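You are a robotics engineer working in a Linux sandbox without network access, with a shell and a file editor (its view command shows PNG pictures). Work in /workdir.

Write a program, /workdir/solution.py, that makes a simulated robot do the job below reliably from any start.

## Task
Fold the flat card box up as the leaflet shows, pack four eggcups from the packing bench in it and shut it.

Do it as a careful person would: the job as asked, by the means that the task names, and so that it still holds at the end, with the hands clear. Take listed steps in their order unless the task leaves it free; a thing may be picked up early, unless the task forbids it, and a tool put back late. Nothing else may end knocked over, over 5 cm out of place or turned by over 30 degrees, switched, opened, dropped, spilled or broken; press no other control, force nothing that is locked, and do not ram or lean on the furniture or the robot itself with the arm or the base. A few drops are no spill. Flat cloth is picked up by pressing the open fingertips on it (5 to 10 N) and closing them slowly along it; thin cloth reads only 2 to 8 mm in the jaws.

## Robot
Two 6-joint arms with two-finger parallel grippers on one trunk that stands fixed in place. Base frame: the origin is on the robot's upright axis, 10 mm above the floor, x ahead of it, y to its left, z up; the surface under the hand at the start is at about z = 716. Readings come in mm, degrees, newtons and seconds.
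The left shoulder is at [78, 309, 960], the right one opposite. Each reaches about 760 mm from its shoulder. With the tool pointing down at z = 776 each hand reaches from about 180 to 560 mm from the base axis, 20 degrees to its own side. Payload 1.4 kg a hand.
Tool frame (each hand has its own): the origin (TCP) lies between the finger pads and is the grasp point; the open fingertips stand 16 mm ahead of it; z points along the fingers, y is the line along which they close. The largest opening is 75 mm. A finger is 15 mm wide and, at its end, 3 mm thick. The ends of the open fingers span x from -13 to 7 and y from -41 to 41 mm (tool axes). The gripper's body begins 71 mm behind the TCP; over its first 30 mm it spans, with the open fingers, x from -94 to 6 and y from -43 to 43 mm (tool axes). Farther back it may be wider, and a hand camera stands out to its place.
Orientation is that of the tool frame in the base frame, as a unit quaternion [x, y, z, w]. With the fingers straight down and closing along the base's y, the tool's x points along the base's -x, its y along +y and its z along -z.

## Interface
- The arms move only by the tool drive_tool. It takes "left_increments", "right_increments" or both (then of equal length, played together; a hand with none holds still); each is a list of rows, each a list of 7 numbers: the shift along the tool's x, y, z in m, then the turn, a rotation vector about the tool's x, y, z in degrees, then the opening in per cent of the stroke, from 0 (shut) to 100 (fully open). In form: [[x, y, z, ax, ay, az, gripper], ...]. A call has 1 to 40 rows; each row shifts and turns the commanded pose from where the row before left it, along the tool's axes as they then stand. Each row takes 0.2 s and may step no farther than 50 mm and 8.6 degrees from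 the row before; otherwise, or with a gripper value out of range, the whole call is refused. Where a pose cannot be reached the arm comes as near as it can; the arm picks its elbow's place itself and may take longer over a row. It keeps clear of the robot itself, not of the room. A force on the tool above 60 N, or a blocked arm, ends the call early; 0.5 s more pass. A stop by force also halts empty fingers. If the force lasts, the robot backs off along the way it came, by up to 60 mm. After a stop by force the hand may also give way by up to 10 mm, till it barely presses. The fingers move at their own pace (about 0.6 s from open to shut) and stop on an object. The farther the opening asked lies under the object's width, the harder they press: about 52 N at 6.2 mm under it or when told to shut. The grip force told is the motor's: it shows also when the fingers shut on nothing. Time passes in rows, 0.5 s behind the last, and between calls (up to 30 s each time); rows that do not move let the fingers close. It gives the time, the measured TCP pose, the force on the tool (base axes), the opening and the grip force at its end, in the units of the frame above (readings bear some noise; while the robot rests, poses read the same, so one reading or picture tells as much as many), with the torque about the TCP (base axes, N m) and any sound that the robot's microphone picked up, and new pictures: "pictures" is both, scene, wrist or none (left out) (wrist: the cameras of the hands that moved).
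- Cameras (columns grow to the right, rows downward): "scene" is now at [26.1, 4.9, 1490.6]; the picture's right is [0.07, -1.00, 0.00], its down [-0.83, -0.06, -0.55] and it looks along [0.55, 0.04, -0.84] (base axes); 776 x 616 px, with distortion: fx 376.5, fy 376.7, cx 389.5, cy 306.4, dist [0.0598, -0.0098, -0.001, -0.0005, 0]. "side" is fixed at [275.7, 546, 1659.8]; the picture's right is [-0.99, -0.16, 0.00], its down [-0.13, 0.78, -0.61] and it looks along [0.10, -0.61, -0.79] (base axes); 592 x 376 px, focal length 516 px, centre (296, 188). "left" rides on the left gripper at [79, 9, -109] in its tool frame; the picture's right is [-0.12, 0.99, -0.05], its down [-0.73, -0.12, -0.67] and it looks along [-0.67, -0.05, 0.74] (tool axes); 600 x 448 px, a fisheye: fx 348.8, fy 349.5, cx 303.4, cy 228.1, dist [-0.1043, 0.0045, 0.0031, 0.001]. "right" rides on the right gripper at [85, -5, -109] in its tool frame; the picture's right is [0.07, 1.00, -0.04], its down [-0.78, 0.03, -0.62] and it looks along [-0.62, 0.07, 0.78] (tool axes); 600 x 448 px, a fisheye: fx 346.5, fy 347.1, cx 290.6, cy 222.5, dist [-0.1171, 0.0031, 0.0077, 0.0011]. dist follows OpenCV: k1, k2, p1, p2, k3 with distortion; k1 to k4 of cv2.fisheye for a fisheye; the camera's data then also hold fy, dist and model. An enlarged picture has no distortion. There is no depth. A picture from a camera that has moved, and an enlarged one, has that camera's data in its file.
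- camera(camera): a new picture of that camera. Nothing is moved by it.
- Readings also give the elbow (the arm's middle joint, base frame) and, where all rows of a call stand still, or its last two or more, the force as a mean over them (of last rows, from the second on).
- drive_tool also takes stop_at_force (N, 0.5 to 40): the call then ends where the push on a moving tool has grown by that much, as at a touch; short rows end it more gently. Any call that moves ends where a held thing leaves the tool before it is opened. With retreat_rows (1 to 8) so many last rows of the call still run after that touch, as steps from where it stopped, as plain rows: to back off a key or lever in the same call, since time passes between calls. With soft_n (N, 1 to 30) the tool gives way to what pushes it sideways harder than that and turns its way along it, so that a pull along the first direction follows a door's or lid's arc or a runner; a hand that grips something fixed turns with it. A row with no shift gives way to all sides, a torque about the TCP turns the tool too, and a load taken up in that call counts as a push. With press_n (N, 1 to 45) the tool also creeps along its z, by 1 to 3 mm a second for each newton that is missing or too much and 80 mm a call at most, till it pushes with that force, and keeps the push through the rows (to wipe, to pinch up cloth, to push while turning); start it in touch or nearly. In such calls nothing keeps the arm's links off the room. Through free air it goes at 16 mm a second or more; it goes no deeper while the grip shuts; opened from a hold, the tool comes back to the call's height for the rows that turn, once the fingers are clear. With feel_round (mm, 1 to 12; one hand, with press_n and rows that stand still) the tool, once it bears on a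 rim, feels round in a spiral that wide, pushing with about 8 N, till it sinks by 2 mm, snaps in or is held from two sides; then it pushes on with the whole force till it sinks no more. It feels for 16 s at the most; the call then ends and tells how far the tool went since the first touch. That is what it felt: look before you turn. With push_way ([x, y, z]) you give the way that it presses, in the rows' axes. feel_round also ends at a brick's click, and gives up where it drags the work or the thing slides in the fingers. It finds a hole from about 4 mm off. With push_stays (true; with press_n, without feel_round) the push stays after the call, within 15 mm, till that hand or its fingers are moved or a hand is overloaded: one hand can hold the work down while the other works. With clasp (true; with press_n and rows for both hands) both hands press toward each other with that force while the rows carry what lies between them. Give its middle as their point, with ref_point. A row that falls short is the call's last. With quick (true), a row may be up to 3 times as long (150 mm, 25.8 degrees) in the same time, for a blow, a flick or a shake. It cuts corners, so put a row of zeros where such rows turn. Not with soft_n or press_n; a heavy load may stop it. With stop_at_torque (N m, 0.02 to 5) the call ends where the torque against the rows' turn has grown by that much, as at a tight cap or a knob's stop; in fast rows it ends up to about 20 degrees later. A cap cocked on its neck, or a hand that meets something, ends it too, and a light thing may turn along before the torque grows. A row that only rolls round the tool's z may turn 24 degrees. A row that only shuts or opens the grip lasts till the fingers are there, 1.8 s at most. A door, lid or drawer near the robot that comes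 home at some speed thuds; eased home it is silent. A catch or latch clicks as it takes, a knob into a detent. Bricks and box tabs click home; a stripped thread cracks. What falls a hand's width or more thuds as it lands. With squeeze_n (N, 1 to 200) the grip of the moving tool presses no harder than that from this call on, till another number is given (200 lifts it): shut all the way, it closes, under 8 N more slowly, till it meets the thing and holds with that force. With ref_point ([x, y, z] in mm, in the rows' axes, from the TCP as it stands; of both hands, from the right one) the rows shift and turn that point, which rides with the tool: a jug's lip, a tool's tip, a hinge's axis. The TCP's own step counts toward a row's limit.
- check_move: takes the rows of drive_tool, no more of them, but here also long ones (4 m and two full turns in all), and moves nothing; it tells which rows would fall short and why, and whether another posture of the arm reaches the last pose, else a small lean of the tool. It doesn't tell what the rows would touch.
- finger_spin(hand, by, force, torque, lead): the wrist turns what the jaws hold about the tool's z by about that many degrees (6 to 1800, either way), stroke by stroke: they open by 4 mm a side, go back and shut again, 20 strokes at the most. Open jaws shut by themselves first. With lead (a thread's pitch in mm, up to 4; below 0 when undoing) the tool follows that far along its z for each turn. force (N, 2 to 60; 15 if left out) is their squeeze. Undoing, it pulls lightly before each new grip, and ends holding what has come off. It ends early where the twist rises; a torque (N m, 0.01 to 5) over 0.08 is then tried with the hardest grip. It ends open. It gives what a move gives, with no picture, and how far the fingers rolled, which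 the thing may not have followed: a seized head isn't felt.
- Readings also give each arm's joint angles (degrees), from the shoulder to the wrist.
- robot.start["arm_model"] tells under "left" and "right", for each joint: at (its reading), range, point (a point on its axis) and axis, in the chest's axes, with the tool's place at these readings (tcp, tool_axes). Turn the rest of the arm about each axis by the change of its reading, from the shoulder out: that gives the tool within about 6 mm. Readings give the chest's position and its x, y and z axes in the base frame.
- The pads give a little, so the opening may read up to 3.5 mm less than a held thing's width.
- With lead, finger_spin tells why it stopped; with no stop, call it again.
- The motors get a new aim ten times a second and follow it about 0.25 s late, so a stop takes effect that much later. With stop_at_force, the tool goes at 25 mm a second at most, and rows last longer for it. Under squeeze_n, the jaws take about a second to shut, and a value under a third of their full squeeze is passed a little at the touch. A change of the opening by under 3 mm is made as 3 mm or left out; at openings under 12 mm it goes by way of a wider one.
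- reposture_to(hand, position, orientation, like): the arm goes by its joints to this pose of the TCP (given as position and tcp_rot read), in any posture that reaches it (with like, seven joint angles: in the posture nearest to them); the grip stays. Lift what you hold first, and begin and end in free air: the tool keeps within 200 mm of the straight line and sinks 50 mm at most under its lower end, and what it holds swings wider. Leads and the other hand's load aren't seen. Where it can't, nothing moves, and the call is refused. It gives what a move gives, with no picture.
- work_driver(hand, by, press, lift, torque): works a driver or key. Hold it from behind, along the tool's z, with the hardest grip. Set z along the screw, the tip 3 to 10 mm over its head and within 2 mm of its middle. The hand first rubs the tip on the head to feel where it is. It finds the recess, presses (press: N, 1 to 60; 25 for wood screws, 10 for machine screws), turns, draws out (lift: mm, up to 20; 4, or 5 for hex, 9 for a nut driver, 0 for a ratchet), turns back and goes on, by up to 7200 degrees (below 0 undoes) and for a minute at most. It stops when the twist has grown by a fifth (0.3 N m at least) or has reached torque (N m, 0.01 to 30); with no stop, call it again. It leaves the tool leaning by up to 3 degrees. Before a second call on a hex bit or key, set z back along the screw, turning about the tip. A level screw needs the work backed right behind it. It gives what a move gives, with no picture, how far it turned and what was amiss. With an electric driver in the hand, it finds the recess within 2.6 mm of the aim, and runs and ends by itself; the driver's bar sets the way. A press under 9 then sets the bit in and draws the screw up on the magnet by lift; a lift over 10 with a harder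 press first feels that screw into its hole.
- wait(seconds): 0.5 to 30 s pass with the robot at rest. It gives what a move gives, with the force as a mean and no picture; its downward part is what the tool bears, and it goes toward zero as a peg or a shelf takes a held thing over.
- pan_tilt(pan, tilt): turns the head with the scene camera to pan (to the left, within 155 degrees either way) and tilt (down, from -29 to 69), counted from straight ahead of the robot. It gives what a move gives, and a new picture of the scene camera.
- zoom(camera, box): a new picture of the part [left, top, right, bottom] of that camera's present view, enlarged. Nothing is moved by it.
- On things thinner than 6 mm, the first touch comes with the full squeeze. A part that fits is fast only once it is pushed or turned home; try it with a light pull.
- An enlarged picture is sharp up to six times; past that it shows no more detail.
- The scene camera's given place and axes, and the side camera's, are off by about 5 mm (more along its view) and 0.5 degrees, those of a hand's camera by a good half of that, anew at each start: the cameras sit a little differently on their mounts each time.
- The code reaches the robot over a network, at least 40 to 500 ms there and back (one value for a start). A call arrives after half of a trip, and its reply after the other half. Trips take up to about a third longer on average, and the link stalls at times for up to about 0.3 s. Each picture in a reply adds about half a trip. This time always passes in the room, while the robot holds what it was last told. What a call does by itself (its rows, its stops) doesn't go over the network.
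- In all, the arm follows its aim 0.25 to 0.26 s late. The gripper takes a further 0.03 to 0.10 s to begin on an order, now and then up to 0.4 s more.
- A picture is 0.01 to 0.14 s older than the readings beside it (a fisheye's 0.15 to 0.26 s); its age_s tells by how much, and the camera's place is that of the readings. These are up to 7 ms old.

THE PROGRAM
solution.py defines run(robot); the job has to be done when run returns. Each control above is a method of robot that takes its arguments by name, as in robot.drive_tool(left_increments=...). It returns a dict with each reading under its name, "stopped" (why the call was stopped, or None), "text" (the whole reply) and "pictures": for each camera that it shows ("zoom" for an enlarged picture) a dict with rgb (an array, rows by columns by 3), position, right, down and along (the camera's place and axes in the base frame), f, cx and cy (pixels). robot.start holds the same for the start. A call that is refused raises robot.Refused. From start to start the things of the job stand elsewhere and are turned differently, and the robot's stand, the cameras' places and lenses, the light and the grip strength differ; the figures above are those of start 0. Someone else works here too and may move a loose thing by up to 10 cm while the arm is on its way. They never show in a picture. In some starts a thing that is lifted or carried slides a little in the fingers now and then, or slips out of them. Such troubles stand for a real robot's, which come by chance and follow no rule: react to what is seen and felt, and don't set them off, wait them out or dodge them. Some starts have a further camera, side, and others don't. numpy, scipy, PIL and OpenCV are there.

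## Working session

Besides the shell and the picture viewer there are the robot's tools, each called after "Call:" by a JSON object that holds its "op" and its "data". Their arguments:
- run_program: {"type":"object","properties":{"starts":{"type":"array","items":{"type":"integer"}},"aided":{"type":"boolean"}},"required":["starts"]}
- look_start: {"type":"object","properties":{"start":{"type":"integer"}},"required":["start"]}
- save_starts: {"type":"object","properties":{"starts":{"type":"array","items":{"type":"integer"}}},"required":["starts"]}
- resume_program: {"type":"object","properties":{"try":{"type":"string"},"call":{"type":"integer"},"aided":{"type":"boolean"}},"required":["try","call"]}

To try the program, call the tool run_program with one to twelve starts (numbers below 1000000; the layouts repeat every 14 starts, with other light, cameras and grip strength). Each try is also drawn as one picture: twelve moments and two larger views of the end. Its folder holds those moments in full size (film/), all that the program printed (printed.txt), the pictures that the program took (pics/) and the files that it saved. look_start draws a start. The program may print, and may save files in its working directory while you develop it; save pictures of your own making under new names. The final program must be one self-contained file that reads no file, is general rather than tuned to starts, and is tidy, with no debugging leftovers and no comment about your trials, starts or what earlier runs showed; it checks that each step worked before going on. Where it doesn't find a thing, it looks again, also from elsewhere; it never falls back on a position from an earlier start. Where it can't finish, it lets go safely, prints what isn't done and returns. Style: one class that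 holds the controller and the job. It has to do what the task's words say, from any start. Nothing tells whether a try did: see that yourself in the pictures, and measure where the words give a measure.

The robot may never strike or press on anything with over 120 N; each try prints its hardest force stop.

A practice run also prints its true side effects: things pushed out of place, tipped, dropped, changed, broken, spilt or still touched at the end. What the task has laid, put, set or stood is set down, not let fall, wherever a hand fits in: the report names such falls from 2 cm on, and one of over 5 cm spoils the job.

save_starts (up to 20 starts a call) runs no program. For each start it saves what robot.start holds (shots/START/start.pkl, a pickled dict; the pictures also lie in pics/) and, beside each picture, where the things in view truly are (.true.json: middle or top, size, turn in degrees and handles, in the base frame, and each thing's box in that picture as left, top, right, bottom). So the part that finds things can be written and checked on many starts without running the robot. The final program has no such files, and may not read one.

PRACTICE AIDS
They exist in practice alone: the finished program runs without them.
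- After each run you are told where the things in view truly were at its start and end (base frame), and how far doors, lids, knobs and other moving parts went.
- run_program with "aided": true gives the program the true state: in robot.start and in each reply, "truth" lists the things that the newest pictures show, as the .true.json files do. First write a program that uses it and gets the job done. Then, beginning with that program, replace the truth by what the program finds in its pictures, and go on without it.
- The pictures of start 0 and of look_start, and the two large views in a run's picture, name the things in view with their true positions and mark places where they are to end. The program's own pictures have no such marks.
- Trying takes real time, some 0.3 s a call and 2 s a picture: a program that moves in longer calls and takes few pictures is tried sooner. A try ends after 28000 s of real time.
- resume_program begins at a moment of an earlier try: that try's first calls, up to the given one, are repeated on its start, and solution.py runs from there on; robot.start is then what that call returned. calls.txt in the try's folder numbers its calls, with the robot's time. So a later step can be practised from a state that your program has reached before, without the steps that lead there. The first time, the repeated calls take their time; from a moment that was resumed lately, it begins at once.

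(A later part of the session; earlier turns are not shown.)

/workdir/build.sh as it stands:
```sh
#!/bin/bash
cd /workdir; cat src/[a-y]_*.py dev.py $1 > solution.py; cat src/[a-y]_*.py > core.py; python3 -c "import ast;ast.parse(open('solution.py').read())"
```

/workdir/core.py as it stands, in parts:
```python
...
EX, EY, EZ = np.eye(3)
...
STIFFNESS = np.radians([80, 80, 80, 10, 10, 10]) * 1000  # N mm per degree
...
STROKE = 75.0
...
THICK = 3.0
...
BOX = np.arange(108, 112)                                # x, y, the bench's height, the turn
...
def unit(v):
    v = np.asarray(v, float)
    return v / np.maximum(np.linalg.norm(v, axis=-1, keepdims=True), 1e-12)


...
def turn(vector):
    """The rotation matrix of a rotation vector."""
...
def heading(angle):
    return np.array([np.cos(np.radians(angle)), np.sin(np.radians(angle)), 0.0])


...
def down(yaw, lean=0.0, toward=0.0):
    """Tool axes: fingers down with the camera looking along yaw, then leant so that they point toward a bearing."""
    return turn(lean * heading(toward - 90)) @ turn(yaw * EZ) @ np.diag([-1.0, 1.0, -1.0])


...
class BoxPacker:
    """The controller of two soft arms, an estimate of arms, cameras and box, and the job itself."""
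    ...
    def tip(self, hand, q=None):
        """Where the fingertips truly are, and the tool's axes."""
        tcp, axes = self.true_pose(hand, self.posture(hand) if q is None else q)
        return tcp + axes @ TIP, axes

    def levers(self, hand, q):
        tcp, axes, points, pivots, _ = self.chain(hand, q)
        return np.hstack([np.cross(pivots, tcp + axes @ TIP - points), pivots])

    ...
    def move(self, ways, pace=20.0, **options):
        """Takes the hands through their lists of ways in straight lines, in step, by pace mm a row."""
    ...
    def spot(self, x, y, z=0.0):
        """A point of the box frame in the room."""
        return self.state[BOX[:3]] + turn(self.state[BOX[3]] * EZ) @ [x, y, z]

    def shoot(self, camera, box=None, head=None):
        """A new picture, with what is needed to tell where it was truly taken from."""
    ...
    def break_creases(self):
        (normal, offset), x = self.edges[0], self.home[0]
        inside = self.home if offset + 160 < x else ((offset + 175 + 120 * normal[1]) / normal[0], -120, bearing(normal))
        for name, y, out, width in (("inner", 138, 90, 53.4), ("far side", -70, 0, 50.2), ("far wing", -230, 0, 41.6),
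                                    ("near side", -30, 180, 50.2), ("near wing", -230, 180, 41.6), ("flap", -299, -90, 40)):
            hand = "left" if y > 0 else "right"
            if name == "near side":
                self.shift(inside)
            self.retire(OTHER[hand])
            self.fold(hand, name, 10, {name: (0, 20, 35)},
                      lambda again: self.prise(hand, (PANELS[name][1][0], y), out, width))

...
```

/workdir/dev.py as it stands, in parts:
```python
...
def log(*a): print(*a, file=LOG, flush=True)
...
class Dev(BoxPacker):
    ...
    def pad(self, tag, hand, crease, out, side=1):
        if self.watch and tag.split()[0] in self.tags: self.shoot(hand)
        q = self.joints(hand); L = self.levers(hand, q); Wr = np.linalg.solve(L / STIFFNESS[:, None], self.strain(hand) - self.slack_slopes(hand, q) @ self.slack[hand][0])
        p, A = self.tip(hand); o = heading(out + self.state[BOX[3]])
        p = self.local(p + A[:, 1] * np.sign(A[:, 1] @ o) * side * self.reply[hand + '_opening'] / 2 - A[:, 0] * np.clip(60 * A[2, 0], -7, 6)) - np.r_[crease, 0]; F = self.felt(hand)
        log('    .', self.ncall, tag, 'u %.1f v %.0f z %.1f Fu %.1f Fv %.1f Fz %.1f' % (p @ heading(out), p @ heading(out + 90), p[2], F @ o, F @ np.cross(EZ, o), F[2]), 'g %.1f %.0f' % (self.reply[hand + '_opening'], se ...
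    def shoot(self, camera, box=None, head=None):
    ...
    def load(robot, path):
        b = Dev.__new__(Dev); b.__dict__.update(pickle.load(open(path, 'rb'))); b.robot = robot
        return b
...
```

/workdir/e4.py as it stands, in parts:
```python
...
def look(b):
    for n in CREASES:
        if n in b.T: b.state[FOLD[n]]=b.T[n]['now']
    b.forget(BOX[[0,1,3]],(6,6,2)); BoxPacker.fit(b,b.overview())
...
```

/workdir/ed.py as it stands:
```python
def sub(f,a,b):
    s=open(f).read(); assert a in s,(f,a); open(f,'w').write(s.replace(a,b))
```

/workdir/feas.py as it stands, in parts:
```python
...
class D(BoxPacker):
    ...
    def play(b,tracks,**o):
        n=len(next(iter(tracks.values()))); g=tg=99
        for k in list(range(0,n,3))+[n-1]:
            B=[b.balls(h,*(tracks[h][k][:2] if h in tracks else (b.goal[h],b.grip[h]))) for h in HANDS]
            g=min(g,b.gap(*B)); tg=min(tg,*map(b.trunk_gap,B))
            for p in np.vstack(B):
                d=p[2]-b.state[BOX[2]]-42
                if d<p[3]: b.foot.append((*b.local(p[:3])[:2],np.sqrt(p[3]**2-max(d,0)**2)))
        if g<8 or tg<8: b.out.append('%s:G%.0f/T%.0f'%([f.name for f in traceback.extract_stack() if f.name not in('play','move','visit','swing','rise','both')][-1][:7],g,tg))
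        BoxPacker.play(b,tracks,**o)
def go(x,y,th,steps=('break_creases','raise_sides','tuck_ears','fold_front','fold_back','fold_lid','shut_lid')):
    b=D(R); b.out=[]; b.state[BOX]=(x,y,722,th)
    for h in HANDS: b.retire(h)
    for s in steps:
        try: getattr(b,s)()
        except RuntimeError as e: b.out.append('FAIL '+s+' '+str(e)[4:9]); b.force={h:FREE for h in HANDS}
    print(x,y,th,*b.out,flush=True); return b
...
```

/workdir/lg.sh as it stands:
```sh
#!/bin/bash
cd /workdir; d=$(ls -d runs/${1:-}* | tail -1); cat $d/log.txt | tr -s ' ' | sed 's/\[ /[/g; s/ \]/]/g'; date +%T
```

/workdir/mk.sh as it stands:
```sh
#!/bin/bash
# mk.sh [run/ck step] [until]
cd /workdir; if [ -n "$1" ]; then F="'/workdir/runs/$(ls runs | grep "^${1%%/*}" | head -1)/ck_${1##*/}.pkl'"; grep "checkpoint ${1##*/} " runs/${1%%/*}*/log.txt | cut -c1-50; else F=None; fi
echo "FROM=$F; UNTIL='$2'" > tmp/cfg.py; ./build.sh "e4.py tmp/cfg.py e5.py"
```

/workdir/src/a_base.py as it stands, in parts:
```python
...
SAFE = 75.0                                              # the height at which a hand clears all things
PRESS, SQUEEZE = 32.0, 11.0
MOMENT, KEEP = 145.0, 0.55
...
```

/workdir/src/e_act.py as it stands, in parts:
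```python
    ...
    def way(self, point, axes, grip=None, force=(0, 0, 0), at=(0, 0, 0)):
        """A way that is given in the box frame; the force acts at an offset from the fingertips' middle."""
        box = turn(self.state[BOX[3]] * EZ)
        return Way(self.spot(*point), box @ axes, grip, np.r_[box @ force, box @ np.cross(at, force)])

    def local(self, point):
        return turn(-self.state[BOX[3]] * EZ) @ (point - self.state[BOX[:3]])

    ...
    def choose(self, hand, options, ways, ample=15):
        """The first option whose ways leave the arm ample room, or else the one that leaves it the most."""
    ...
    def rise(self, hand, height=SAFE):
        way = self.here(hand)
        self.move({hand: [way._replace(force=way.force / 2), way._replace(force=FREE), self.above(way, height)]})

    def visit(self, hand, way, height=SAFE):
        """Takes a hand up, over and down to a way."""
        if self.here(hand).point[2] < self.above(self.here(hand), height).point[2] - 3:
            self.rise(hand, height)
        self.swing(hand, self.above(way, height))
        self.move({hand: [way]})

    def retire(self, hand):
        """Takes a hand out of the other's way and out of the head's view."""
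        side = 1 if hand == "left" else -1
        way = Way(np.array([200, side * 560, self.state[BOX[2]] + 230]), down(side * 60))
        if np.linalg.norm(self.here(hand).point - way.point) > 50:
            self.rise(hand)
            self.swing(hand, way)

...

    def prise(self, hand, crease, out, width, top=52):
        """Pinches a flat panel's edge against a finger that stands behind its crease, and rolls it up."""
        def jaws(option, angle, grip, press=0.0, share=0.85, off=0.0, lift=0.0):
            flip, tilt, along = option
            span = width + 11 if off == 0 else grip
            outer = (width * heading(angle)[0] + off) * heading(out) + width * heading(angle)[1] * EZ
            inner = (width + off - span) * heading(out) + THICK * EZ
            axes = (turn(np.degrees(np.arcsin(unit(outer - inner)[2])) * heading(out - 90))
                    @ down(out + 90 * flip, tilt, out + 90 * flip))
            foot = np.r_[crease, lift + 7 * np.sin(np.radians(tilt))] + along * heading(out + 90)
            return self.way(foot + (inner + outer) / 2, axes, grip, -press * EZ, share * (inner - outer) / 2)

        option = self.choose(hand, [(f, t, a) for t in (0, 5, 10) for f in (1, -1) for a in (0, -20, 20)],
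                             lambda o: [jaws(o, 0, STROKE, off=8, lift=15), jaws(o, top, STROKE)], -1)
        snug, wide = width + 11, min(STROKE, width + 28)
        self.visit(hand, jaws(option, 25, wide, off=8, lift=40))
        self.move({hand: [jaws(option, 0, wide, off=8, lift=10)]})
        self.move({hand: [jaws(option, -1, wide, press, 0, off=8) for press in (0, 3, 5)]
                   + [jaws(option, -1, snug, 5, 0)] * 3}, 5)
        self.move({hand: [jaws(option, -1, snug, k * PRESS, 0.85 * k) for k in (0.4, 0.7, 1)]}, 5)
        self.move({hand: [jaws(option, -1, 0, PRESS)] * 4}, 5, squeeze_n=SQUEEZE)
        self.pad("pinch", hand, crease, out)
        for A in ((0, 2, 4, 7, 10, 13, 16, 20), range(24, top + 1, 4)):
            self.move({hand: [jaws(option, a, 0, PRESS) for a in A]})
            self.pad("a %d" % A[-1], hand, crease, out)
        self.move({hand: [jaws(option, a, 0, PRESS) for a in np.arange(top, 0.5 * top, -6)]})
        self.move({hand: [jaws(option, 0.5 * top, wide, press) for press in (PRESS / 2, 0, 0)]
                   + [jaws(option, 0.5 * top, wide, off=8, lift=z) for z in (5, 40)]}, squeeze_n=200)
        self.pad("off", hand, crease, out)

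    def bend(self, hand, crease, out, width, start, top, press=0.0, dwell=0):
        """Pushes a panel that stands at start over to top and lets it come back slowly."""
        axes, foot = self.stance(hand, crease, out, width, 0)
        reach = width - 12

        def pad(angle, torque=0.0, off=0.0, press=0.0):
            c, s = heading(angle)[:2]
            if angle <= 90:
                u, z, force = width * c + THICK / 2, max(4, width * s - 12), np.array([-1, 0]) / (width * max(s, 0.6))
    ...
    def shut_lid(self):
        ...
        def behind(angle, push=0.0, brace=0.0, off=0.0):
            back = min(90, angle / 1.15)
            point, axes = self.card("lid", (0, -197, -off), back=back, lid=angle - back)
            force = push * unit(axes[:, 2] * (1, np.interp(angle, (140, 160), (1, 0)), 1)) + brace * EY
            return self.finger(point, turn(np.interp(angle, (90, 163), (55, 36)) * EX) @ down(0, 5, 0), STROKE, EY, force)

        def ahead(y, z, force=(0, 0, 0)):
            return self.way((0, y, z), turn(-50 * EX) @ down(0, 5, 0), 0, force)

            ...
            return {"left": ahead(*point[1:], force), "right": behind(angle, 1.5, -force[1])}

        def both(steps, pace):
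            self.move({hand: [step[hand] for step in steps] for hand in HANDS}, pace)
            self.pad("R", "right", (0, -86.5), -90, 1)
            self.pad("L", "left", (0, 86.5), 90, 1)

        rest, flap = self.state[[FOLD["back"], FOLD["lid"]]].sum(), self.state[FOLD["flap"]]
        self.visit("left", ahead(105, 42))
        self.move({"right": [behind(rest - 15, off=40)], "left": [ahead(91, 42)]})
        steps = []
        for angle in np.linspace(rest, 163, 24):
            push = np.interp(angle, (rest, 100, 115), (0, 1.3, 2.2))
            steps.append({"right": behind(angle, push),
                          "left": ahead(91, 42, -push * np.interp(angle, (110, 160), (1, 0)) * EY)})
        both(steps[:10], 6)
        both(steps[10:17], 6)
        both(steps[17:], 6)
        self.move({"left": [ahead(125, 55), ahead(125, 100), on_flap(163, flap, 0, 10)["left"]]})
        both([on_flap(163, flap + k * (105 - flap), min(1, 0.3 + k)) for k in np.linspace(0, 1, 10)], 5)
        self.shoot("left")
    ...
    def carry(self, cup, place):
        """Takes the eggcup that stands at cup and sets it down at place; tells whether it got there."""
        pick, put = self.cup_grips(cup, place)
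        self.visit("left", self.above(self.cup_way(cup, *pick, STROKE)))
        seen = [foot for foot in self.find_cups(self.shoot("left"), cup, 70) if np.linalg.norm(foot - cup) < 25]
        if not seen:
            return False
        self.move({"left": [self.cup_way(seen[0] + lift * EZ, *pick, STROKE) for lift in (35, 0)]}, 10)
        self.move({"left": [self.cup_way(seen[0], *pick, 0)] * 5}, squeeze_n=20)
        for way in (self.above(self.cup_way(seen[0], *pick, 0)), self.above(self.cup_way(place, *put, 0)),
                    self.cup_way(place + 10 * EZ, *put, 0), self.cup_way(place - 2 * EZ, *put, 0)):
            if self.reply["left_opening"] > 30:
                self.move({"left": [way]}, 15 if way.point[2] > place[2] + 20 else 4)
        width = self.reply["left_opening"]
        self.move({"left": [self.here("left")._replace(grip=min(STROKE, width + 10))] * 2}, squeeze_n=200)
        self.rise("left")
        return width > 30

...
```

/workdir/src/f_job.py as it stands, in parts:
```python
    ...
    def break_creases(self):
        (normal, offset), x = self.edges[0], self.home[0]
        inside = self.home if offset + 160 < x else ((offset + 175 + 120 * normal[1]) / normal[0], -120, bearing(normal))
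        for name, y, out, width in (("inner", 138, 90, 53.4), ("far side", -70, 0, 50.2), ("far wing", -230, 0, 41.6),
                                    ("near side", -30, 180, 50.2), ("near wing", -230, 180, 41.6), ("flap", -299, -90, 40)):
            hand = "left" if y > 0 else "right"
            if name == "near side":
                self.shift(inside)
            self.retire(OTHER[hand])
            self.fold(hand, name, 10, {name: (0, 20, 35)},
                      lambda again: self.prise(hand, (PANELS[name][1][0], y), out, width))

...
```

```bash
cd /workdir && for d in 058_start1 058_start4; do echo "## $d"; ./lg.sh $d | sed -n '/checkpoint get_ready/,/checkpoint break/p' | grep -E '^ \. |LOOK' | grep -v ' off ' | sed 's/LOOK.*err/   ->/' | cut -c1-100; done
```

```text
## 058_start1
 . 162 pinch u 56.0 v 7 z -0.6 Fu 0.5 Fv -0.2 Fz -31.7 g 61.9 13 T[392 -9 727 -1 t0] 
 . 163 a 20 u 53.2 v 6 z 18.5 Fu -0.1 Fv -0.3 Fz -31.7 g 61.0 8 T[392 -9 727 -1 t0] rim=10.4 inner=1
 . 164 a 52 u 37.5 v 5 z 43.6 Fu -0.6 Fv 0.0 Fz -33.3 g 49.3 11 T[392 -10 727 -1 t0] rim=2.7 inner=4
168    -> [5.4 3.3 -0.2] inner=20(21) 
 . 178 pinch u 47.7 v -2 z -2.7 Fu -0.2 Fv 0.2 Fz -31.0 g 60.5 11 T[391 -20 727 -1 t0] inner=21.4?
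 . 179 a 20 u 31.6 v -3 z 9.8 Fu -1.1 Fv -0.2 Fz -30.7 g 43.4 0 T[392 -20 727 -1 t0] inner=21.4? FS=
 . 180 a 52 u -7.9 v -3 z 2.2 Fu -0.8 Fv -1.3 Fz -31.1 g 0.0 10 T[394 -20 727 -1 t0] inner=21.4? FS=
184    -> [5.6 3.4 -0.] FS=2(2) 
 . 192 pinch u 50.2 v -1 z -1.2 Fu 0.0 Fv 0.1 Fz -33.7 g 59.9 12 T[393 -21 727 -1 t0] inner=21.4? FS
 . 193 a 20 u 46.2 v -0 z 14.9 Fu -0.8 Fv 0.0 Fz -31.2 g 58.9 6 T[393 -21 727 -1 t0] inner=21.4? FS=
 . 194 a 52 u 34.5 v -2 z 36.5 Fu -5.5 Fv 0.5 Fz -26.6 g 49.0 6 T[392 -21 727 -1 t0] inner=21.4? FS=
198    -> [5.7 3.1 0.1] FS=13(15) 
 . 206 pinch u 40.3 v -0 z -1.2 Fu -0.1 Fv 0.3 Fz -31.8 g 50.2 7 T[376 -20 727 -1 t0] inner=21.4? FS
 . 207 a 20 u -6.7 v -1 z 1.3 Fu -0.9 Fv -0.3 Fz -32.6 g 0.0 20 T[380 -20 727 -1 t0] inner=21.4? FS=
 . 208 a 52 u -5.4 v -2 z 3.3 Fu -4.4 Fv 0.3 Fz -27.0 g 0.0 39 T[380 -20 727 -1 t0] inner=21.4? FS=1
212    -> [6. 3.2 -0.2] FW=1(0) 
 . 220 pinch u 40.6 v -2 z -1.1 Fu -0.1 Fv 0.4 Fz -31.9 g 49.3 13 T[379 -20 727 -2 t0] inner=21.4? F
 . 221 a 20 u 7.5 v -2 z 3.9 Fu -1.2 Fv 0.0 Fz -31.7 g 15.5 0 T[382 -20 727 -2 t0] inner=21.4? FS=15
 . 222 a 52 u -4.9 v -3 z 3.3 Fu -4.2 Fv 0.4 Fz -27.1 g 0.0 0 T[383 -20 727 -2 t0] inner=21.4? FS=15
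226    -> [5.9 3.2 -0.1] FW=1(0) 
 . 234 pinch u 40.8 v -0 z -1.4 Fu -0.1 Fv 0.3 Fz -31.6 g 51.5 13 T[383 -20 727 -2 t0] inner=21.4? F
 . 235 a 20 u 20.4 v -1 z 7.0 Fu -1.1 Fv 0.2 Fz -30.8 g 30.8 0 T[384 -20 727 -2 t0] inner=21.4? FS=1
 . 236 a 52 u -7.2 v -2 z 3.2 Fu -2.6 Fv -0.2 Fz -29.7 g 0.0 0 T[386 -20 727 -2 t0] inner=21.4? FS=1
240    -> [5.8 3.4 -0.2] FW=1(0) 
## 058_start4
 . 153 pinch u 55.9 v 5 z -0.5 Fu 0.3 Fv -0.1 Fz -31.8 g 61.8 13 T[396 -10 718 -3 t0] 
 . 154 a 20 u 54.4 v 2 z 18.1 Fu -0.5 Fv -0.3 Fz -31.8 g 60.8 8 T[396 -10 718 -3 t0] rim=10.0 inner=
 . 155 a 52 u 37.1 v -1 z 44.8 Fu -1.4 Fv -0.5 Fz -32.7 g 53.3 7 T[396 -10 718 -3 t0] rim=7.5 inner=
159    -> [3.1 2.5 -0.2] inner=19(20) 
 . 169 pinch u 51.6 v -0 z -3.6 Fu -0.2 Fv 0.1 Fz -32.0 g 59.4 7 T[397 -24 718 -3 t0] inner=20.3?
 . 170 a 20 u 48.0 v 1 z 11.8 Fu -1.7 Fv 0.1 Fz -28.7 g 58.2 10 T[397 -24 718 -3 t0] inner=20.3? FS=
 . 171 a 52 u 33.1 v 1 z 33.2 Fu -5.0 Fv 0.0 Fz -26.3 g 50.8 7 T[395 -23 718 -4 t0] inner=20.3? FS=4
175    -> [3.3 2.7 0.1] FS=16(16) 
 . 183 pinch u 42.9 v -1 z -2.7 Fu -0.4 Fv 0.4 Fz -31.3 g 51.1 10 T[384 -22 718 -4 t0] inner=20.3? F
 . 184 a 20 u 38.7 v 0 z 12.0 Fu -1.6 Fv 0.4 Fz -29.0 g 50.1 12 T[384 -22 718 -4 t0] inner=20.3? FS=
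 . 185 a 52 u 28.4 v 2 z 29.7 Fu -3.9 Fv 0.3 Fz -29.0 g 43.7 7 T[384 -22 718 -4 t0] inner=20.3? FS=1
189    -> [3.2 2.1 0.1] FW=22(21) 
202    -> [2.6 2.2 0.2] 
 . 209 pinch u 54.7 v 29 z -2.5 Fu 0.7 Fv 0.2 Fz -30.8 g 60.1 12 T[396 -9 718 -2 t0] inner=20.3? FS=
 . 210 a 20 u 50.6 v 27 z 14.1 Fu -0.0 Fv -0.0 Fz -30.6 g 59.1 8 T[396 -9 718 -2 t0] inner=20.3? FS=
 . 211 a 52 u 37.4 v 25 z 38.7 Fu -1.8 Fv -0.2 Fz -31.3 g 47.2 10 T[397 -9 718 -2 t0] inner=20.3? FS
215    -> [2.9 2.2 -0.2] NS=15(16) 
 . 223 pinch u 45.4 v -0 z -1.8 Fu 0.7 Fv 0.7 Fz -31.2 g 48.1 8 T[407 -9 718 -2 t0] inner=20.3? FS=1
 . 224 a 20 u 41.1 v -0 z 12.0 Fu -0.0 Fv 0.5 Fz -31.4 g 47.1 12 T[407 -9 718 -2 t0] inner=20.3? FS=
 . 225 a 52 u 31.8 v 1 z 32.2 Fu -1.9 Fv 0.5 Fz -30.7 g 40.6 6 T[407 -9 718 -2 t0] inner=20.3? FS=15
229    -> [2.9 2.1 0.1] NW=13(15) 
 . 237 pinch u 42.9 v -1 z -0.9 Fu -0.1 Fv -0.0 Fz -33.9 g 50.1 12 T[413 -8 718 1 t0] inner=20.3? FS
 . 238 a 20 u 39.0 v -1 z 10.8 Fu -0.6 Fv 0.1 Fz -30.2 g 49.1 8 T[413 -8 718 1 t0] inner=20.3? flap=
 . 239 a 52 u 30.1 v 1 z 33.1 Fu -1.8 Fv 0.2 Fz -31.7 g 43.9 7 T[413 -8 718 1 t0] inner=20.3? flap=4
243    -> [2.5 2.1 0.3] flap=16(21) 
```

```bash
cd /workdir
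python3 - <<'E'
from ed import sub
f='src/e_act.py'
sub(f,'''        self.visit("left", ahead(105, 42))
        self.move({"right": [behind(rest - 15, off=40)], "left": [ahead(91, 42)]})
''','''        self.visit("left", ahead(105, 42))
        start = behind(rest - 15, off=40)
        self.visit("right", start._replace(point=self.spot(0, -400, 90)))
        self.move({"right": [start], "left": [ahead(91, 42)]})
''')
E
cat > e6.py <<'E'
def probe(b,hand,name,crease,out,width,back,share0,sq,P=32):
    self=b
    def jaws(option, angle, grip, press=0.0, share=share0, off=0.0, lift=0.0):
        flip, tilt, along = option
        span = width + back if off == 0 else grip
        outer = (width * heading(angle)[0] + off) * heading(out) + width * heading(angle)[1] * EZ
        inner = (width + off - span) * heading(out) + THICK * EZ
        axes = (turn(np.degrees(np.arcsin(unit(outer - inner)[2])) * heading(out - 90)) @ down(out + 90 * flip, tilt, out + 90 * flip))
        foot = np.r_[crease, lift + 7 * np.sin(np.radians(tilt))] + along * heading(out + 90)
        return self.way(foot + (inner + outer) / 2, axes, grip, -press * EZ, share * (inner - outer) / 2)
    option = self.choose(hand, [(f, t, a) for t in (0, 5, 10) for f in (1, -1) for a in (0, -20, 20)], lambda o: [jaws(o, 0, STROKE, off=8, lift=15), jaws(o, 52, STROKE)], -1)
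    log('##',name,option,'back',back,'share',share0,'sq',sq,'P',P)
    def rep(tag,shot=True):
        if shot: b.shoot(hand)
        p,A=b.tip(hand); o=heading(out+b.state[BOX[3]]); g=b.reply[hand+'_opening']; y=A[:,1]*np.sign(A[:,1]@o)*g/2
        po,pi=(b.local(p+s*y)-np.r_[crease,0] for s in (1,-1)); a=b.T[name]['now']
        log(tag,'out %.1f %.1f in %.1f %.1f g %.1f %.0f'%(po@heading(out),po[2],pi@heading(out),pi[2],g,b.reply[hand+'_grasp_force']),'a %.1f bite %.1f x %d'%(a,width*heading(a)[1]+pi[2]-po[2],b.T['']['centre'][0]) if shot else '')
    snug, wide = width + back, min(STROKE, width + back+17)
    self.visit(hand, jaws(option, 0, wide, off=8, lift=10))
    self.move({hand: [jaws(option, -1, wide, press, 0, off=8) for press in (0, 3, 5)] + [jaws(option, -1, snug, 5, 0)] * 3}, 5)
    rep('snug',0)
    self.move({hand: [jaws(option, -1, snug, k * P, share0 * k) for k in (0.4, 0.7, 1)]}, 5)
    self.move({hand: [jaws(option, -1, 0, P)] * 4}, 5, squeeze_n=sq); rep('pinch')
    for A in ((0,3,6,9),(12,14),(14,14,14,14,14,14,14,14)):
        self.move({hand: [jaws(option, a, 0, P, share=.85) for a in A]}); rep('a%d'%A[-1])
        if b.reply[hand+'_opening']<30: break
    self.move({hand: [jaws(option, a, 0, P) for a in (8,2)]})
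    self.move({hand: [jaws(option, 2, wide, press) for press in (P,P / 2, 0, 0)] + [jaws(option, 2, wide, off=8, lift=z) for z in (5, 40)]}, squeeze_n=200)
    b.rise(hand); b.look([hand])
def main(robot):
    b=Dev.load(robot,'/workdir/runs/058_start1/ck_get_ready.pkl'); b.retire('left')
    for back,share,sq in ((11,.85,11),(11,.6,11),(11,.85,17),(24,.6,17),(11,.6,24)):
        probe(b,'right','far wing',(77,-230),0,41.6,back,share,sq)
E
./build.sh "e4.py e6.py"
```

```text
(no output)
```

Call:
{"op": "resume_program", "data": {"try": "058_start1", "call": 155, "aided": true}}

```text
start 1: the program ran to its end; ended at 399 s after 82 calls; force stops 0; side effects: none; picture: runs/059_start1/film.png
truly, at the start (base frame, mm): flat card box middle [502.0, -292.0, 727.0], turned 178.0 degrees; eggcup middle [479.0, 212.0, 742.0], turned 57.0 degrees; flat card box inside top [502.0, -293.0, 729.0], turned 178.0 degrees; eggcup middle [606.0, 88.0, 742.0], turned -120.0 degrees; eggcup middle [367.0, 42.0, 742.0], turned 15.0 degrees; eggcup middle [595.0, -27.0, 742.0], turned 171.0 degrees; flat card box right front ear middle [399.0, -175.0, 727.0], turned to -0.0 degrees (shut 90.0, open 0.0); flat card box right side middle [395.0, -288.0, 727.0], turned to -0.0 degrees (shut 90.0, open 0.0); flat card box front wall middle [506.0, -179.0, 727.0], turned to -0.0 degrees (shut 90.0, open 0.0); flat card box wall top middle [507.0, -151.0, 727.0], turned to -0.0 degrees (shut 90.0, open 0.0); flat card box inner wall middle [508.0, -122.0, 727.0], turned to -0.0 degrees (shut 90.0, open 0.0); flat card box right back ear middle [391.0, -399.0, 727.0], turned to 0.0 degrees (shut 90.0, open 0.0); paperweight middle [333.0, 810.0, 772.0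], turned 12.0 degrees; flat card box back wall middle [498.0, -404.0, 727.0], turned to -0.0 degrees (shut 90.0, open 0.0); folded green t-shirt middle [283.0, 816.0, 755.0]; flat card box left front ear middle [613.0, -183.0, 727.0], turned to -0.0 degrees (shut 90.0, open 0.0)
truly, at the end (base frame, mm): flat card box middle [390.0, -14.0, 727.0], turned 178.0 degrees; eggcup middle [590.0, 294.0, 742.0], turned -159.0 degrees; flat card box inside top [390.0, -16.0, 729.0], turned 178.0 degrees; eggcup middle [593.0, 213.0, 742.0], turned 43.0 degrees; eggcup middle [634.0, 354.0, 742.0], turned 61.0 degrees; eggcup middle [606.0, 88.0, 742.0], turned -120.0 degrees; flat card box left lid wing middle [480.0, -239.0, 729.0], turned to 5.2 degrees (shut 90.0, open 0.0); flat card box lid middle [384.0, -233.0, 727.0], turned to 0.1 degrees (shut 90.0, open 0.0); flat card box lid flap middle [381.0, -336.0, 727.0], turned to 0.1 degrees (shut 90.0, open 0.0); flat card box left back ear middle [494.0, -129.0, 727.0], turned to 0.0 degrees (shut 90.0, open 0.0); flat card box back wall middle [387.0, -127.0, 727.0], turned to -0.1 degrees (shut 90.0, open 0.0); flat card box right lid wing middle [287.0, -234.0, 727.0], turned to 0.0 degrees (shut 90.0, open 0.0); flat card box right back ear middle [280.0, -123.0, 727.0], turned to 0.2 degrees (shut 90.0, open 0.0); flat card box left side middle [497.0, -17.0, 727.0], turned to 0.0 degrees (shut 90.0, open 0.0); flat card box right side middle [283.0, -11.0, 727.0], turned to 0.0 degrees (shut 90.0, open 0.0); leaflet middle [827.0, -253.0, 858.0], turned -65.0 degrees
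truly, parts that move: flat card box right front ear turns from 90 (shut) to 0 (open) degrees: -0 at the start, -0 to -0 on the way, 0 at the end; flat card box right side turns from 90 (shut) to 0 (open) degrees: -0 at the start, -0 to -0 on the way, 0 at the end; flat card box front wall turns from 90 (shut) to 0 (open) degrees: -0 at the start, -0 to -0 on the way, 0 at the end; flat card box wall top turns from 90 (shut) to 0 (open) degrees: -0 at the start, -0 to -0 on the way, -0 at the end; flat card box inner wall turns from 90 (shut) to 0 (open) degrees: -0 at the start, -0 to -0 on the way, -0 at the end; flat card box right back ear turns from 90 (shut) to 0 (open) degrees: 0 at the start, 0 to 0.2 on the way, 0.2 at the end; flat card box back wall turns from 90 (shut) to 0 (open) degrees: -0 at the start, -0.1 to -0 on the way, -0.1 at the end; flat card box left front ear turns from 90 (shut) to 0 (open) degrees: -0 at the start, -0 to -0 on the way, 0 at the end
```

```bash
cd /workdir && ./lg.sh | cut -c1-120
```

```text
## far wing (1, 0, 0) back 11 share 0.85 sq 11 P 32
snug out 44.6 1.7 in -8.0 4.8 g 52.7 0 
pinch out 41.0 -1.2 in -9.0 2.1 g 50.2 7 a 0.0 bite 3.4 x 391
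a9 out 40.2 7.0 in -9.4 3.4 g 49.7 13 a 9.2 bite 3.0 x 391
a14 out 39.6 9.9 in -9.4 2.9 g 49.5 12 a 13.7 bite 2.9 x 391
a14 out 39.3 9.6 in -9.5 2.6 g 49.3 12 a 13.7 bite 2.9 x 391
172 LOOK r159/200 [398.1 -12.1 -0.9] err [7.4 -0.2 -0.3] 
## far wing (1, 0, 0) back 11 share 0.6 sq 11 P 32
snug out 45.0 1.4 in -7.6 4.1 g 52.7 0 
pinch out 41.6 -1.2 in -7.4 2.0 g 49.1 10 a 1.2 bite 4.1 x 392
a9 out 40.9 7.6 in -7.8 3.6 g 48.8 8 a 10.8 bite 3.8 x 392
a14 out 40.2 10.0 in -7.6 2.9 g 48.4 8 a 15.1 bite 3.7 x 392
a14 out 40.3 9.9 in -7.6 2.8 g 48.4 8 a 15.1 bite 3.7 x 392
188 LOOK r159/196 [397. -13.4 -1.7] err [7.7 -0.3 -0.2] 
## far wing (1, 0, 0) back 11 share 0.85 sq 17 P 32
snug out 44.1 1.7 in -8.5 4.7 g 52.7 0 
pinch out 40.2 -1.2 in -8.8 2.1 g 49.1 14 a 3.3 bite 5.7 x 390
a9 out 40.3 7.6 in -8.6 4.0 g 49.0 14 a 10.8 bite 4.2 x 390
a14 out 39.2 9.1 in -9.1 2.2 g 48.8 14 a 15.6 bite 4.3 x 390
a14 out 39.2 9.1 in -9.1 2.2 g 48.8 15 a 15.6 bite 4.3 x 390
204 LOOK r155/195 [396.3 -13.5 -1.5] err [6.9 -0.1 0.2] 
## far wing (1, 0, 0) back 24 share 0.6 sq 17 P 32
snug out 48.4 1.5 in -17.7 4.1 g 66.1 0 
pinch out 41.8 1.7 in -19.3 4.7 g 61.2 14 a 3.9 bite 5.8 x 390
a9 out 40.3 7.9 in -20.4 4.3 g 60.8 14 a 10.7 bite 4.1 x 390
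a14 out 39.9 10.9 in -20.4 3.9 g 60.7 14 a 15.4 bite 4.0 x 390
a14 out 39.9 10.9 in -20.4 3.9 g 60.7 14 a 15.4 bite 4.0 x 390
220 LOOK r154/190 [397.2 -13.9 -1.6] err [7.4 0.3 -0.3] 
## far wing (1, 0, 0) back 11 share 0.6 sq 24 P 32
snug out 44.9 1.6 in -7.7 4.5 g 52.7 0 
pinch out 40.0 -1.9 in -9.0 1.4 g 49.1 21 a 7.6 bite 8.8 x 391
a9 out 40.5 7.1 in -8.1 3.6 g 48.8 25 a 16.9 bite 8.6 x 391
a14 out 39.2 9.2 in -0.4 3.0 g 40.1 18 a 20.0 bite 8.0 x 390
a14 out 39.4 9.3 in 0.1 3.1 g 39.8 24 a 19.9 bite 8.0 x 390
236 LOOK r159/197 [396.7 -14.4 -1.6] err [7.1 0. 0.1] 
22:00:18
```

```bash
cd /workdir && python3 - <<'E'
from ed import sub
sub('e6.py','((0,3,6,9),(12,14),(14,14,14,14,14,14,14,14))','AA')
sub('e6.py','sq,P=32)','sq,P=32,AA=((0,2,4,7,10,13,16,20),(24,28,32),(36,40,44,48,52)))')
sub('e6.py',"    rep('snug',0)\n","")
sub('e6.py','for a in (8,2)]','for a in (A[-1]*.7,A[-1]*.5,8,2)]')
s=open('e6.py').read()
s=s[:s.index('    for back,share,sq in')]+'''    probe(b,'right','far wing',(77,-230),0,41.6,11,.85,11,32,((0,2,4,7,10,13),(16,),(18,),(20,)))
    probe(b,'right','far wing',(77,-230),0,41.6,16,.75,17)
    probe(b,'right','far side',(81.5,-70),0,50.2,14,.75,17,36)
    probe(b,'right','flap',(20,-299),-90,40,16,.75,20,36)
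    probe(b,'right','near side',(-81.5,30),180,50.2,14,.9,17,32)
'''
open('e6.py','w').write(s)
E
./build.sh "e4.py e6.py"
```

```text
(no output)
```

Call:
{"op": "resume_program", "data": {"try": "058_start1", "call": 155, "aided": true}}

```text
start 1: the program ran to its end; ended at 392 s after 65 calls; force stops 0; side effects: none; picture: runs/060_start1/film.png
truly, at the start (base frame, mm): flat card box middle [502.0, -292.0, 727.0], turned 178.0 degrees; eggcup middle [479.0, 212.0, 742.0], turned 57.0 degrees; flat card box inside top [502.0, -293.0, 729.0], turned 178.0 degrees; eggcup middle [606.0, 88.0, 742.0], turned -120.0 degrees; eggcup middle [367.0, 42.0, 742.0], turned 15.0 degrees; eggcup middle [595.0, -27.0, 742.0], turned 171.0 degrees; flat card box right front ear middle [399.0, -175.0, 727.0], turned to -0.0 degrees (shut 90.0, open 0.0); flat card box right side middle [395.0, -288.0, 727.0], turned to -0.0 degrees (shut 90.0, open 0.0); flat card box front wall middle [506.0, -179.0, 727.0], turned to -0.0 degrees (shut 90.0, open 0.0); flat card box wall top middle [507.0, -151.0, 727.0], turned to -0.0 degrees (shut 90.0, open 0.0); flat card box inner wall middle [508.0, -122.0, 727.0], turned to -0.0 degrees (shut 90.0, open 0.0); flat card box right back ear middle [391.0, -399.0, 727.0], turned to 0.0 degrees (shut 90.0, open 0.0); paperweight middle [333.0, 810.0, 772.0], turned 12.0 degrees; flat card box back wall middle [498.0, -404.0, 727.0], turned to -0.0 degrees (shut 90.0, open 0.0); folded green t-shirt middle [283.0, 816.0, 755.0]; flat card box left front ear middle [613.0, -183.0, 727.0], turned to -0.0 degrees (shut 90.0, open 0.0)
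truly, at the end (base frame, mm): flat card box middle [453.0, -15.0, 727.0], turned -175.0 degrees; eggcup middle [590.0, 294.0, 742.0], turned -159.0 degrees; flat card box inside top [453.0, -16.0, 729.0], turned -175.0 degrees; eggcup middle [593.0, 213.0, 742.0], turned 43.0 degrees; eggcup middle [634.0, 354.0, 742.0], turned 61.0 degrees; eggcup middle [606.0, 88.0, 742.0], turned -120.0 degrees; flat card box lid flap middle [479.0, -335.0, 731.0], turned to 11.5 degrees (shut 90.0, open 0.0); flat card box lid middle [471.0, -233.0, 727.0], turned to -0.1 degrees (shut 90.0, open 0.0); flat card box left lid wing middle [568.0, -229.0, 727.0], turned to 0.2 degrees (shut 90.0, open 0.0); flat card box right lid wing middle [375.0, -244.0, 727.0], turned to 0.1 degrees (shut 90.0, open 0.0); flat card box back wall middle [462.0, -127.0, 727.0], turned to 0.1 degrees (shut 90.0, open 0.0); flat card box left back ear middle [569.0, -117.0, 727.0], turned to -0.0 degrees (shut 90.0, open 0.0); flat card box right back ear middle [356.0, -135.0, 727.0], turned to 0.2 degrees (shut 90.0, open 0.0); leaflet middle [827.0, -253.0, 858.0], turned -65.0 degrees; flat card box left side middle [560.0, -6.0, 727.0], turned to 0.3 degrees (shut 90.0, open 0.0); folded green t-shirt middle [283.0, 816.0, 755.0]
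truly, parts that move: flat card box right front ear turns from 90 (shut) to 0 (open) degrees: -0 at the start, -0 to -0 on the way, 0 at the end; flat card box right side turns from 90 (shut) to 0 (open) degrees: -0 at the start, -0 to -0 on the way, 0 at the end; flat card box front wall turns from 90 (shut) to 0 (open) degrees: -0 at the start, -0 to 0.1 on the way, 0.1 at the end; flat card box wall top turns from 90 (shut) to 0 (open) degrees: -0 at the start, -0 to -0 on the way, 0 at the end; flat card box inner wall turns from 90 (shut) to 0 (open) degrees: -0 at the start, -0 to -0 on the way, -0 at the end; flat card box right back ear turns from 90 (shut) to 0 (open) degrees: 0 at the start, 0 to 0.2 on the way, 0.2 at the end; flat card box back wall turns from 90 (shut) to 0 (open) degrees: -0 at the start, -0.1 to 0.2 on the way, 0.1 at the end; flat card box left front ear turns from 90 (shut) to 0 (open) degrees: -0 at the start, -0 to -0 on the way, 0 at the end
```

```bash
cd /workdir && ./lg.sh | cut -c1-120
```

```text
## far wing (1, 0, 0) back 11 share 0.85 sq 11 P 32
pinch out 41.7 -1.4 in -9.1 1.9 g 50.9 10 a 0.1 bite 3.3 x 392
a13 out 40.9 9.3 in -9.1 2.8 g 50.4 7 a 12.4 bite 2.5 x 392
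a16 out 25.4 6.4 in -9.2 1.2 g 34.9 0 a 0.1 bite -5.1 x 393
a18 out 10.5 3.8 in -8.0 0.9 g 18.7 0 a 0.1 bite -2.8 x 394
172 LOOK r144/160 [415.2 -16.7 0.8] err [7.8 -0.3 -0.3] 
## far wing (1, 0, 0) back 16 share 0.75 sq 17 P 32
pinch out 38.5 -2.2 in -15.6 1.3 g 54.2 14 a 0.2 bite 3.6 x 408
a20 out 25.0 8.4 in -14.1 1.0 g 39.8 0 a 0.1 bite -7.3 x 409
a32 out 3.6 6.4 in -13.6 1.0 g 18.0 0 a 0.1 bite -5.3 x 410
186 LOOK r139/146 [434.7 -22.7 2.8] err [8. -0.5 -0.] 
## far side (-1, 0, 0) back 14 share 0.75 sq 17 P 36
pinch out 46.2 -3.2 in -10.9 -0.0 g 57.2 13 a 0.3 bite 3.4 x 427
a20 out 38.3 11.6 in -10.4 0.5 g 50.0 0 a 1.0 bite -10.2 x 427
a32 out 10.8 7.7 in -7.3 0.8 g 19.3 0 a 1.0 bite -6.0 x 428
200 LOOK r0/151 [434.7 -22.7 2.8] err [-18.3 -5.1 -1.8] LOST
203 LOOK s339/341 [458.1 -14.5 4.5] err [5.1 3.5 -0.5] 
## flap (1, 0, 0) back 16 share 0.75 sq 20 P 36
pinch out 42.6 -1.6 in -12.4 1.0 g 55.1 17 a 0.6 bite 3.0 x 453
a20 out 39.3 10.7 in -14.0 0.9 g 54.2 17 a 17.8 bite 2.3 x 453
a32 out 37.5 18.4 in -6.2 1.6 g 46.8 9 a 28.2 bite 2.1 x 453
a52 out 34.7 28.2 in 3.1 4.3 g 39.6 18 a 39.6 bite 1.6 x 453
219 LOOK r127/133 [459.1 -12.5 4.7] err [6.2 2.3 -0.] flap=1(12) 
 choose probe right (1, 0, 20) room -75 
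## near side (1, 0, 20) back 14 share 0.9 sq 17 P 32
Traceback (most recent call last):
 File "solution.py", line 1523, in main
 probe(b,'right','near side',(-81.5,30),180,50.2,14,.9,17,32)
 ~~~~~^^^^^^^^^^^^^^^^^^^^^^^^^^^^^^^^^^^^^^^^^^^^^^^^^^^^^^^
 File "solution.py", line 1507, in probe
 self.visit(hand, jaws(option, 0, wide, off=8, lift=10))
 ~~~~~~~~~~^^^^^^^^^^^^^^^^^^^^^^^^^^^^^^^^^^^^^^^^^^^^^
 File "solution.py", line 791, in visit
 self.swing(hand, self.above(way, height))
 ~~~~~~~~~~^^^^^^^^^^^^^^^^^^^^^^^^^^^^^^^
 File "solution.py", line 415, in swing
 raise RuntimeError(f"the {hand} hand cannot reach {way.point.round()}")
RuntimeError: the right hand cannot reach [356. -11. 805.]

22:03:22
```

```bash
cd /workdir && python3 - <<'E'
from ed import sub
f='src/e_act.py'
s=open(f).read()
a=s.index('    def prise('); b=s.index('    def bend(')
s=s[:a]+'''    def prise(self, hand, crease, out, width, squeeze):
        """Pinches a flat panel's edge against a finger that stands behind its crease, and rolls it up."""
        def jaws(option, angle, spare=None, press=0.0, share=0.8, lift=0.0):
            flip, tilt, along = option
            span = (14 + width * heading(angle)[0]) * heading(out) + (width * heading(angle)[1] - THICK) * EZ
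            grip = min(STROKE, np.linalg.norm(span) + (spare or 0))
            axes = turn(np.degrees(np.arcsin(unit(span)[2])) * heading(out - 90)) @ down(out + 90 * flip, tilt, out + 90 * flip)
            foot = np.r_[crease, THICK + lift + 7 * np.sin(np.radians(tilt))] + along * heading(out + 90) - 14 * heading(out)
            return self.way(foot + grip / 2 * unit(span), axes, 0 if spare is None else grip,
                            -press * (EZ + 0.12 * (spare is None) * heading(out)), -share * span / 2)

        option = self.choose(hand, [(f, t, a) for t in (0, 5, 10) for f in (1, -1) for a in (0, -20, 20)],
                             lambda o: [jaws(o, 0, 8, lift=15), jaws(o, 54, 8)], -1)
        self.visit(hand, jaws(option, 25, 8, lift=40))
        self.move({hand: [jaws(option, 0, 8, lift=10)]})
        self.move({hand: [jaws(option, -1, 7, press, 0) for press in (0, 3, 5)]
                   + [jaws(option, -1, 7, k * PRESS, 0.5 * k) for k in (0.4, 0.7, 1)]}, 5)
        self.move({hand: [jaws(option, -1, None, PRESS, 0.5)] * 4}, 5, squeeze_n=squeeze)
        self.pad("pinch", hand, crease, out)
        self.move({hand: [jaws(option, angle, None, PRESS) for angle in np.arange(0, 25, 1.5)]})
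        self.pad("a 24", hand, crease, out)
        if self.reply[hand + "_opening"] > width - 4:
            self.move({hand: [jaws(option, angle, None, PRESS) for angle in range(27, 55, 3)]}, squeeze_n=12)
            self.pad("a 54", hand, crease, out)
            self.move({hand: [jaws(option, angle, 2, PRESS) for angle in range(48, 24, -6)]}, squeeze_n=200)
        self.move({hand: [jaws(option, 24, 4, press) for press in (PRESS, PRESS, PRESS / 2, 0, 0)]
                   + [jaws(option, 24, 6, lift=lift) for lift in (5, 40)]}, squeeze_n=200)

'''+s[b:]
open(f,'w').write(s)
sub('src/a_base.py','PRESS, SQUEEZE = 32.0, 11.0','PRESS = 35.0')
sub('src/f_job.py','out, width))','out, width, (14 if y > 0 else 21) + 4 * again))')
E
./mk.sh 058_start1/get_ready; python3 feas.py 398,-5,0
```

```text
== checkpoint get_ready call 155 t 277.0 T[391 -12Traceback (most recent call last):
  File "/workdir/feas.py", line 43, in <module>
    for a in sys.argv[1:]: b=go(*map(float,a.split(',')))
                             ~~^^^^^^^^^^^^^^^^^^^^^^^^^^
  File "/workdir/feas.py", line 39, in go
    try: getattr(b,s)()
         ~~~~~~~~~~~~^^
  File "/workdir/solution.py", line 1303, in break_creases
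    (normal, offset), x = self.edges[0], self.home[0]
                          ^^^^^^^^^^
AttributeError: 'D' object has no attribute 'edges'
```

```bash
cd /workdir && sed -i 's/b.state\[BOX\]=(x,y,722,th)/b.state[BOX]=(x,y,722,th); b.home=np.array([x,y,th]); b.edges=[(heading(7),float(os.environ.get("E",200)))]/' feas.py && python3 feas.py 398,-5,0 && E=355 python3 feas.py 405,5,2
```

```text
398.0 -5.0 0.0 prise:1j FAIL shut_lid right
405.0 5.0 2.0 prise:1j prise:1e prise:-155 prise:-150 FAIL break_creases right FAIL shut_lid right
```

Call:
{"op": "resume_program", "data": {"try": "058_start1", "call": 155, "aided": true}}

```text
start 1: the program ran to its end; ended at 293 s after 8 calls; force stops 0; side effects: none; picture: runs/061_start1/film.png
truly, at the start (base frame, mm): flat card box middle [502.0, -292.0, 727.0], turned 178.0 degrees; eggcup middle [479.0, 212.0, 742.0], turned 57.0 degrees; flat card box inside top [502.0, -293.0, 729.0], turned 178.0 degrees; eggcup middle [606.0, 88.0, 742.0], turned -120.0 degrees; eggcup middle [367.0, 42.0, 742.0], turned 15.0 degrees; eggcup middle [595.0, -27.0, 742.0], turned 171.0 degrees; flat card box right front ear middle [399.0, -175.0, 727.0], turned to -0.0 degrees (shut 90.0, open 0.0); flat card box right side middle [395.0, -288.0, 727.0], turned to -0.0 degrees (shut 90.0, open 0.0); flat card box front wall middle [506.0, -179.0, 727.0], turned to -0.0 degrees (shut 90.0, open 0.0); flat card box wall top middle [507.0, -151.0, 727.0], turned to -0.0 degrees (shut 90.0, open 0.0); flat card box inner wall middle [508.0, -122.0, 727.0], turned to -0.0 degrees (shut 90.0, open 0.0); flat card box right back ear middle [391.0, -399.0, 727.0], turned to 0.0 degrees (shut 90.0, open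 0.0); paperweight middle [333.0, 810.0, 772.0], turned 12.0 degrees; flat card box back wall middle [498.0, -404.0, 727.0], turned to -0.0 degrees (shut 90.0, open 0.0); folded green t-shirt middle [283.0, 816.0, 755.0]; flat card box left front ear middle [613.0, -183.0, 727.0], turned to -0.0 degrees (shut 90.0, open 0.0)
truly, at the end (base frame, mm): flat card box middle [392.0, -11.0, 727.0], turned 179.0 degrees; eggcup middle [590.0, 294.0, 742.0], turned -159.0 degrees; flat card box inside top [392.0, -12.0, 729.0], turned 179.0 degrees; eggcup middle [593.0, 213.0, 742.0], turned 43.0 degrees; eggcup middle [634.0, 354.0, 742.0], turned 61.0 degrees; eggcup middle [606.0, 88.0, 742.0], turned -120.0 degrees; flat card box inner wall middle [394.0, 157.0, 736.0], turned to 21.0 degrees (shut 90.0, open 0.0); flat card box wall top middle [394.0, 130.0, 727.0], turned to -0.3 degrees (shut 90.0, open 0.0); flat card box front wall middle [394.0, 102.0, 727.0], turned to -0.1 degrees (shut 90.0, open 0.0); flat card box right front ear middle [287.0, 103.0, 727.0], turned to 0.0 degrees (shut 90.0, open 0.0); flat card box left front ear middle [501.0, 101.0, 727.0], turned to 0.0 degrees (shut 90.0, open 0.0); flat card box right side middle [285.0, -10.0, 727.0], turned to 0.0 degrees (shut 90.0, open 0.0); flat card box left side middle [500.0, -12.0, 727.0], turned to 0.0 degrees (shut 90.0, open 0.0); flat card box back wall middle [391.0, -123.0, 727.0], turned to 0.0 degrees (shut 90.0, open 0.0); flat card box right back ear middle [284.0, -121.0, 727.0], turned to 0.2 degrees (shut 90.0, open 0.0); flat card box left back ear middle [498.0, -124.0, 727.0], turned to 0.0 degrees (shut 90.0, open 0.0)
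truly, parts that move: flat card box right front ear turns from 90 (shut) to 0 (open) degrees: -0 at the start, -0 to -0 on the way, 0 at the end; flat card box right side turns from 90 (shut) to 0 (open) degrees: -0 at the start, -0 to -0 on the way, 0 at the end; flat card box front wall turns from 90 (shut) to 0 (open) degrees: -0 at the start, -0.1 to -0 on the way, -0.1 at the end; flat card box wall top turns from 90 (shut) to 0 (open) degrees: -0 at the start, -0.3 to 11.9 on the way, -0.3 at the end; flat card box inner wall turns from 90 (shut) to 0 (open) degrees: -0 at the start, -0 to 21 on the way, 21 at the end; flat card box right back ear turns from 90 (shut) to 0 (open) degrees: 0 at the start, 0 to 0.2 on the way, 0.2 at the end; flat card box back wall turns from 90 (shut) to 0 (open) degrees: -0 at the start, -0 to -0 on the way, 0 at the end; flat card box left front ear turns from 90 (shut) to 0 (open) degrees: -0 at the start, -0 to -0 on the way, 0 at the end
```

```bash
cd /workdir && cat > lg.sh <<'E'
#!/bin/bash
# lg.sh [run prefix] : compact log
cd /workdir; d=$(ls -d runs/${1:-}* | tail -1); cat $d/log.txt | tr -s ' ' | sed 's/\[ /[/g; s/ \]/]/g; /^ \. /s/ T\[.*//' | grep -vE '^ [~^]+$|^ real|stops so far'; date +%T
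E
./lg.sh | cut -c1-170
```

```text
 choose prise left (-1, 0, 0) room -1 joint-0
 . 161 pinch u 55.3 v 7 z -0.5 Fu -3.8 Fv -0.4 Fz -34.5 g 66.1 13
 . 162 a 24 u 50.6 v 6 z 22.2 Fu -4.4 Fv -0.3 Fz -35.4 g 64.3 11
 >> 163 stopped in row 10 (left hand): the arm was blocked; the commanded pose is now the measured one
Traceback (most recent call last):
 File "solution.py", line 855, in prise
 self.move({hand: [jaws(option, angle, None, PRESS) for angle in range(27, 55, 3)]}, squeeze_n=12)
 File "solution.py", line 409, in move
 self.play(tracks, **options)
 File "solution.py", line 1457, in play
 BoxPacker.play(self, tracks, **o)
 File "solution.py", line 363, in play
 raise RuntimeError(f"a move was cut short: {trouble}")
RuntimeError: a move was cut short: stopped in row 10 (left hand): the arm was blocked; the commanded pose is now the measured one

22:07:14
```

```bash
cd /workdir && python3 - <<'E'
from ed import sub
sub('feas.py','''        BoxPacker.play(b,tracks,**o)''','''        d=max(np.abs(b.levers(h,q)@f/STIFFNESS).max() for h in tracks for q,_,f in tracks[h])
        if d>20: b.out.append('%s:D%.0f'%([f.name for f in traceback.extract_stack() if f.name not in('play','move','visit','swing','rise','both')][-1][:7],d))
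        BoxPacker.play(b,tracks,**o)''')
sub('src/e_act.py','self.spot(0, -400, 90)','self.spot(0, -325, 60)')
sub('src/f_job.py','offset + 160 < x else ((offset + 175 + 120','offset + 110 < x else ((offset + 105 + 120')
E
./mk.sh 058_start1/get_ready; echo; python3 feas.py 398,-5,0 && E=355 python3 feas.py 405,5,2
```

```text
== checkpoint get_ready call 155 t 277.0 T[391 -12

398.0 -5.0 0.0 prise:1j
405.0 5.0 2.0 prise:1j prise:1e prise:-110 prise:-94
```

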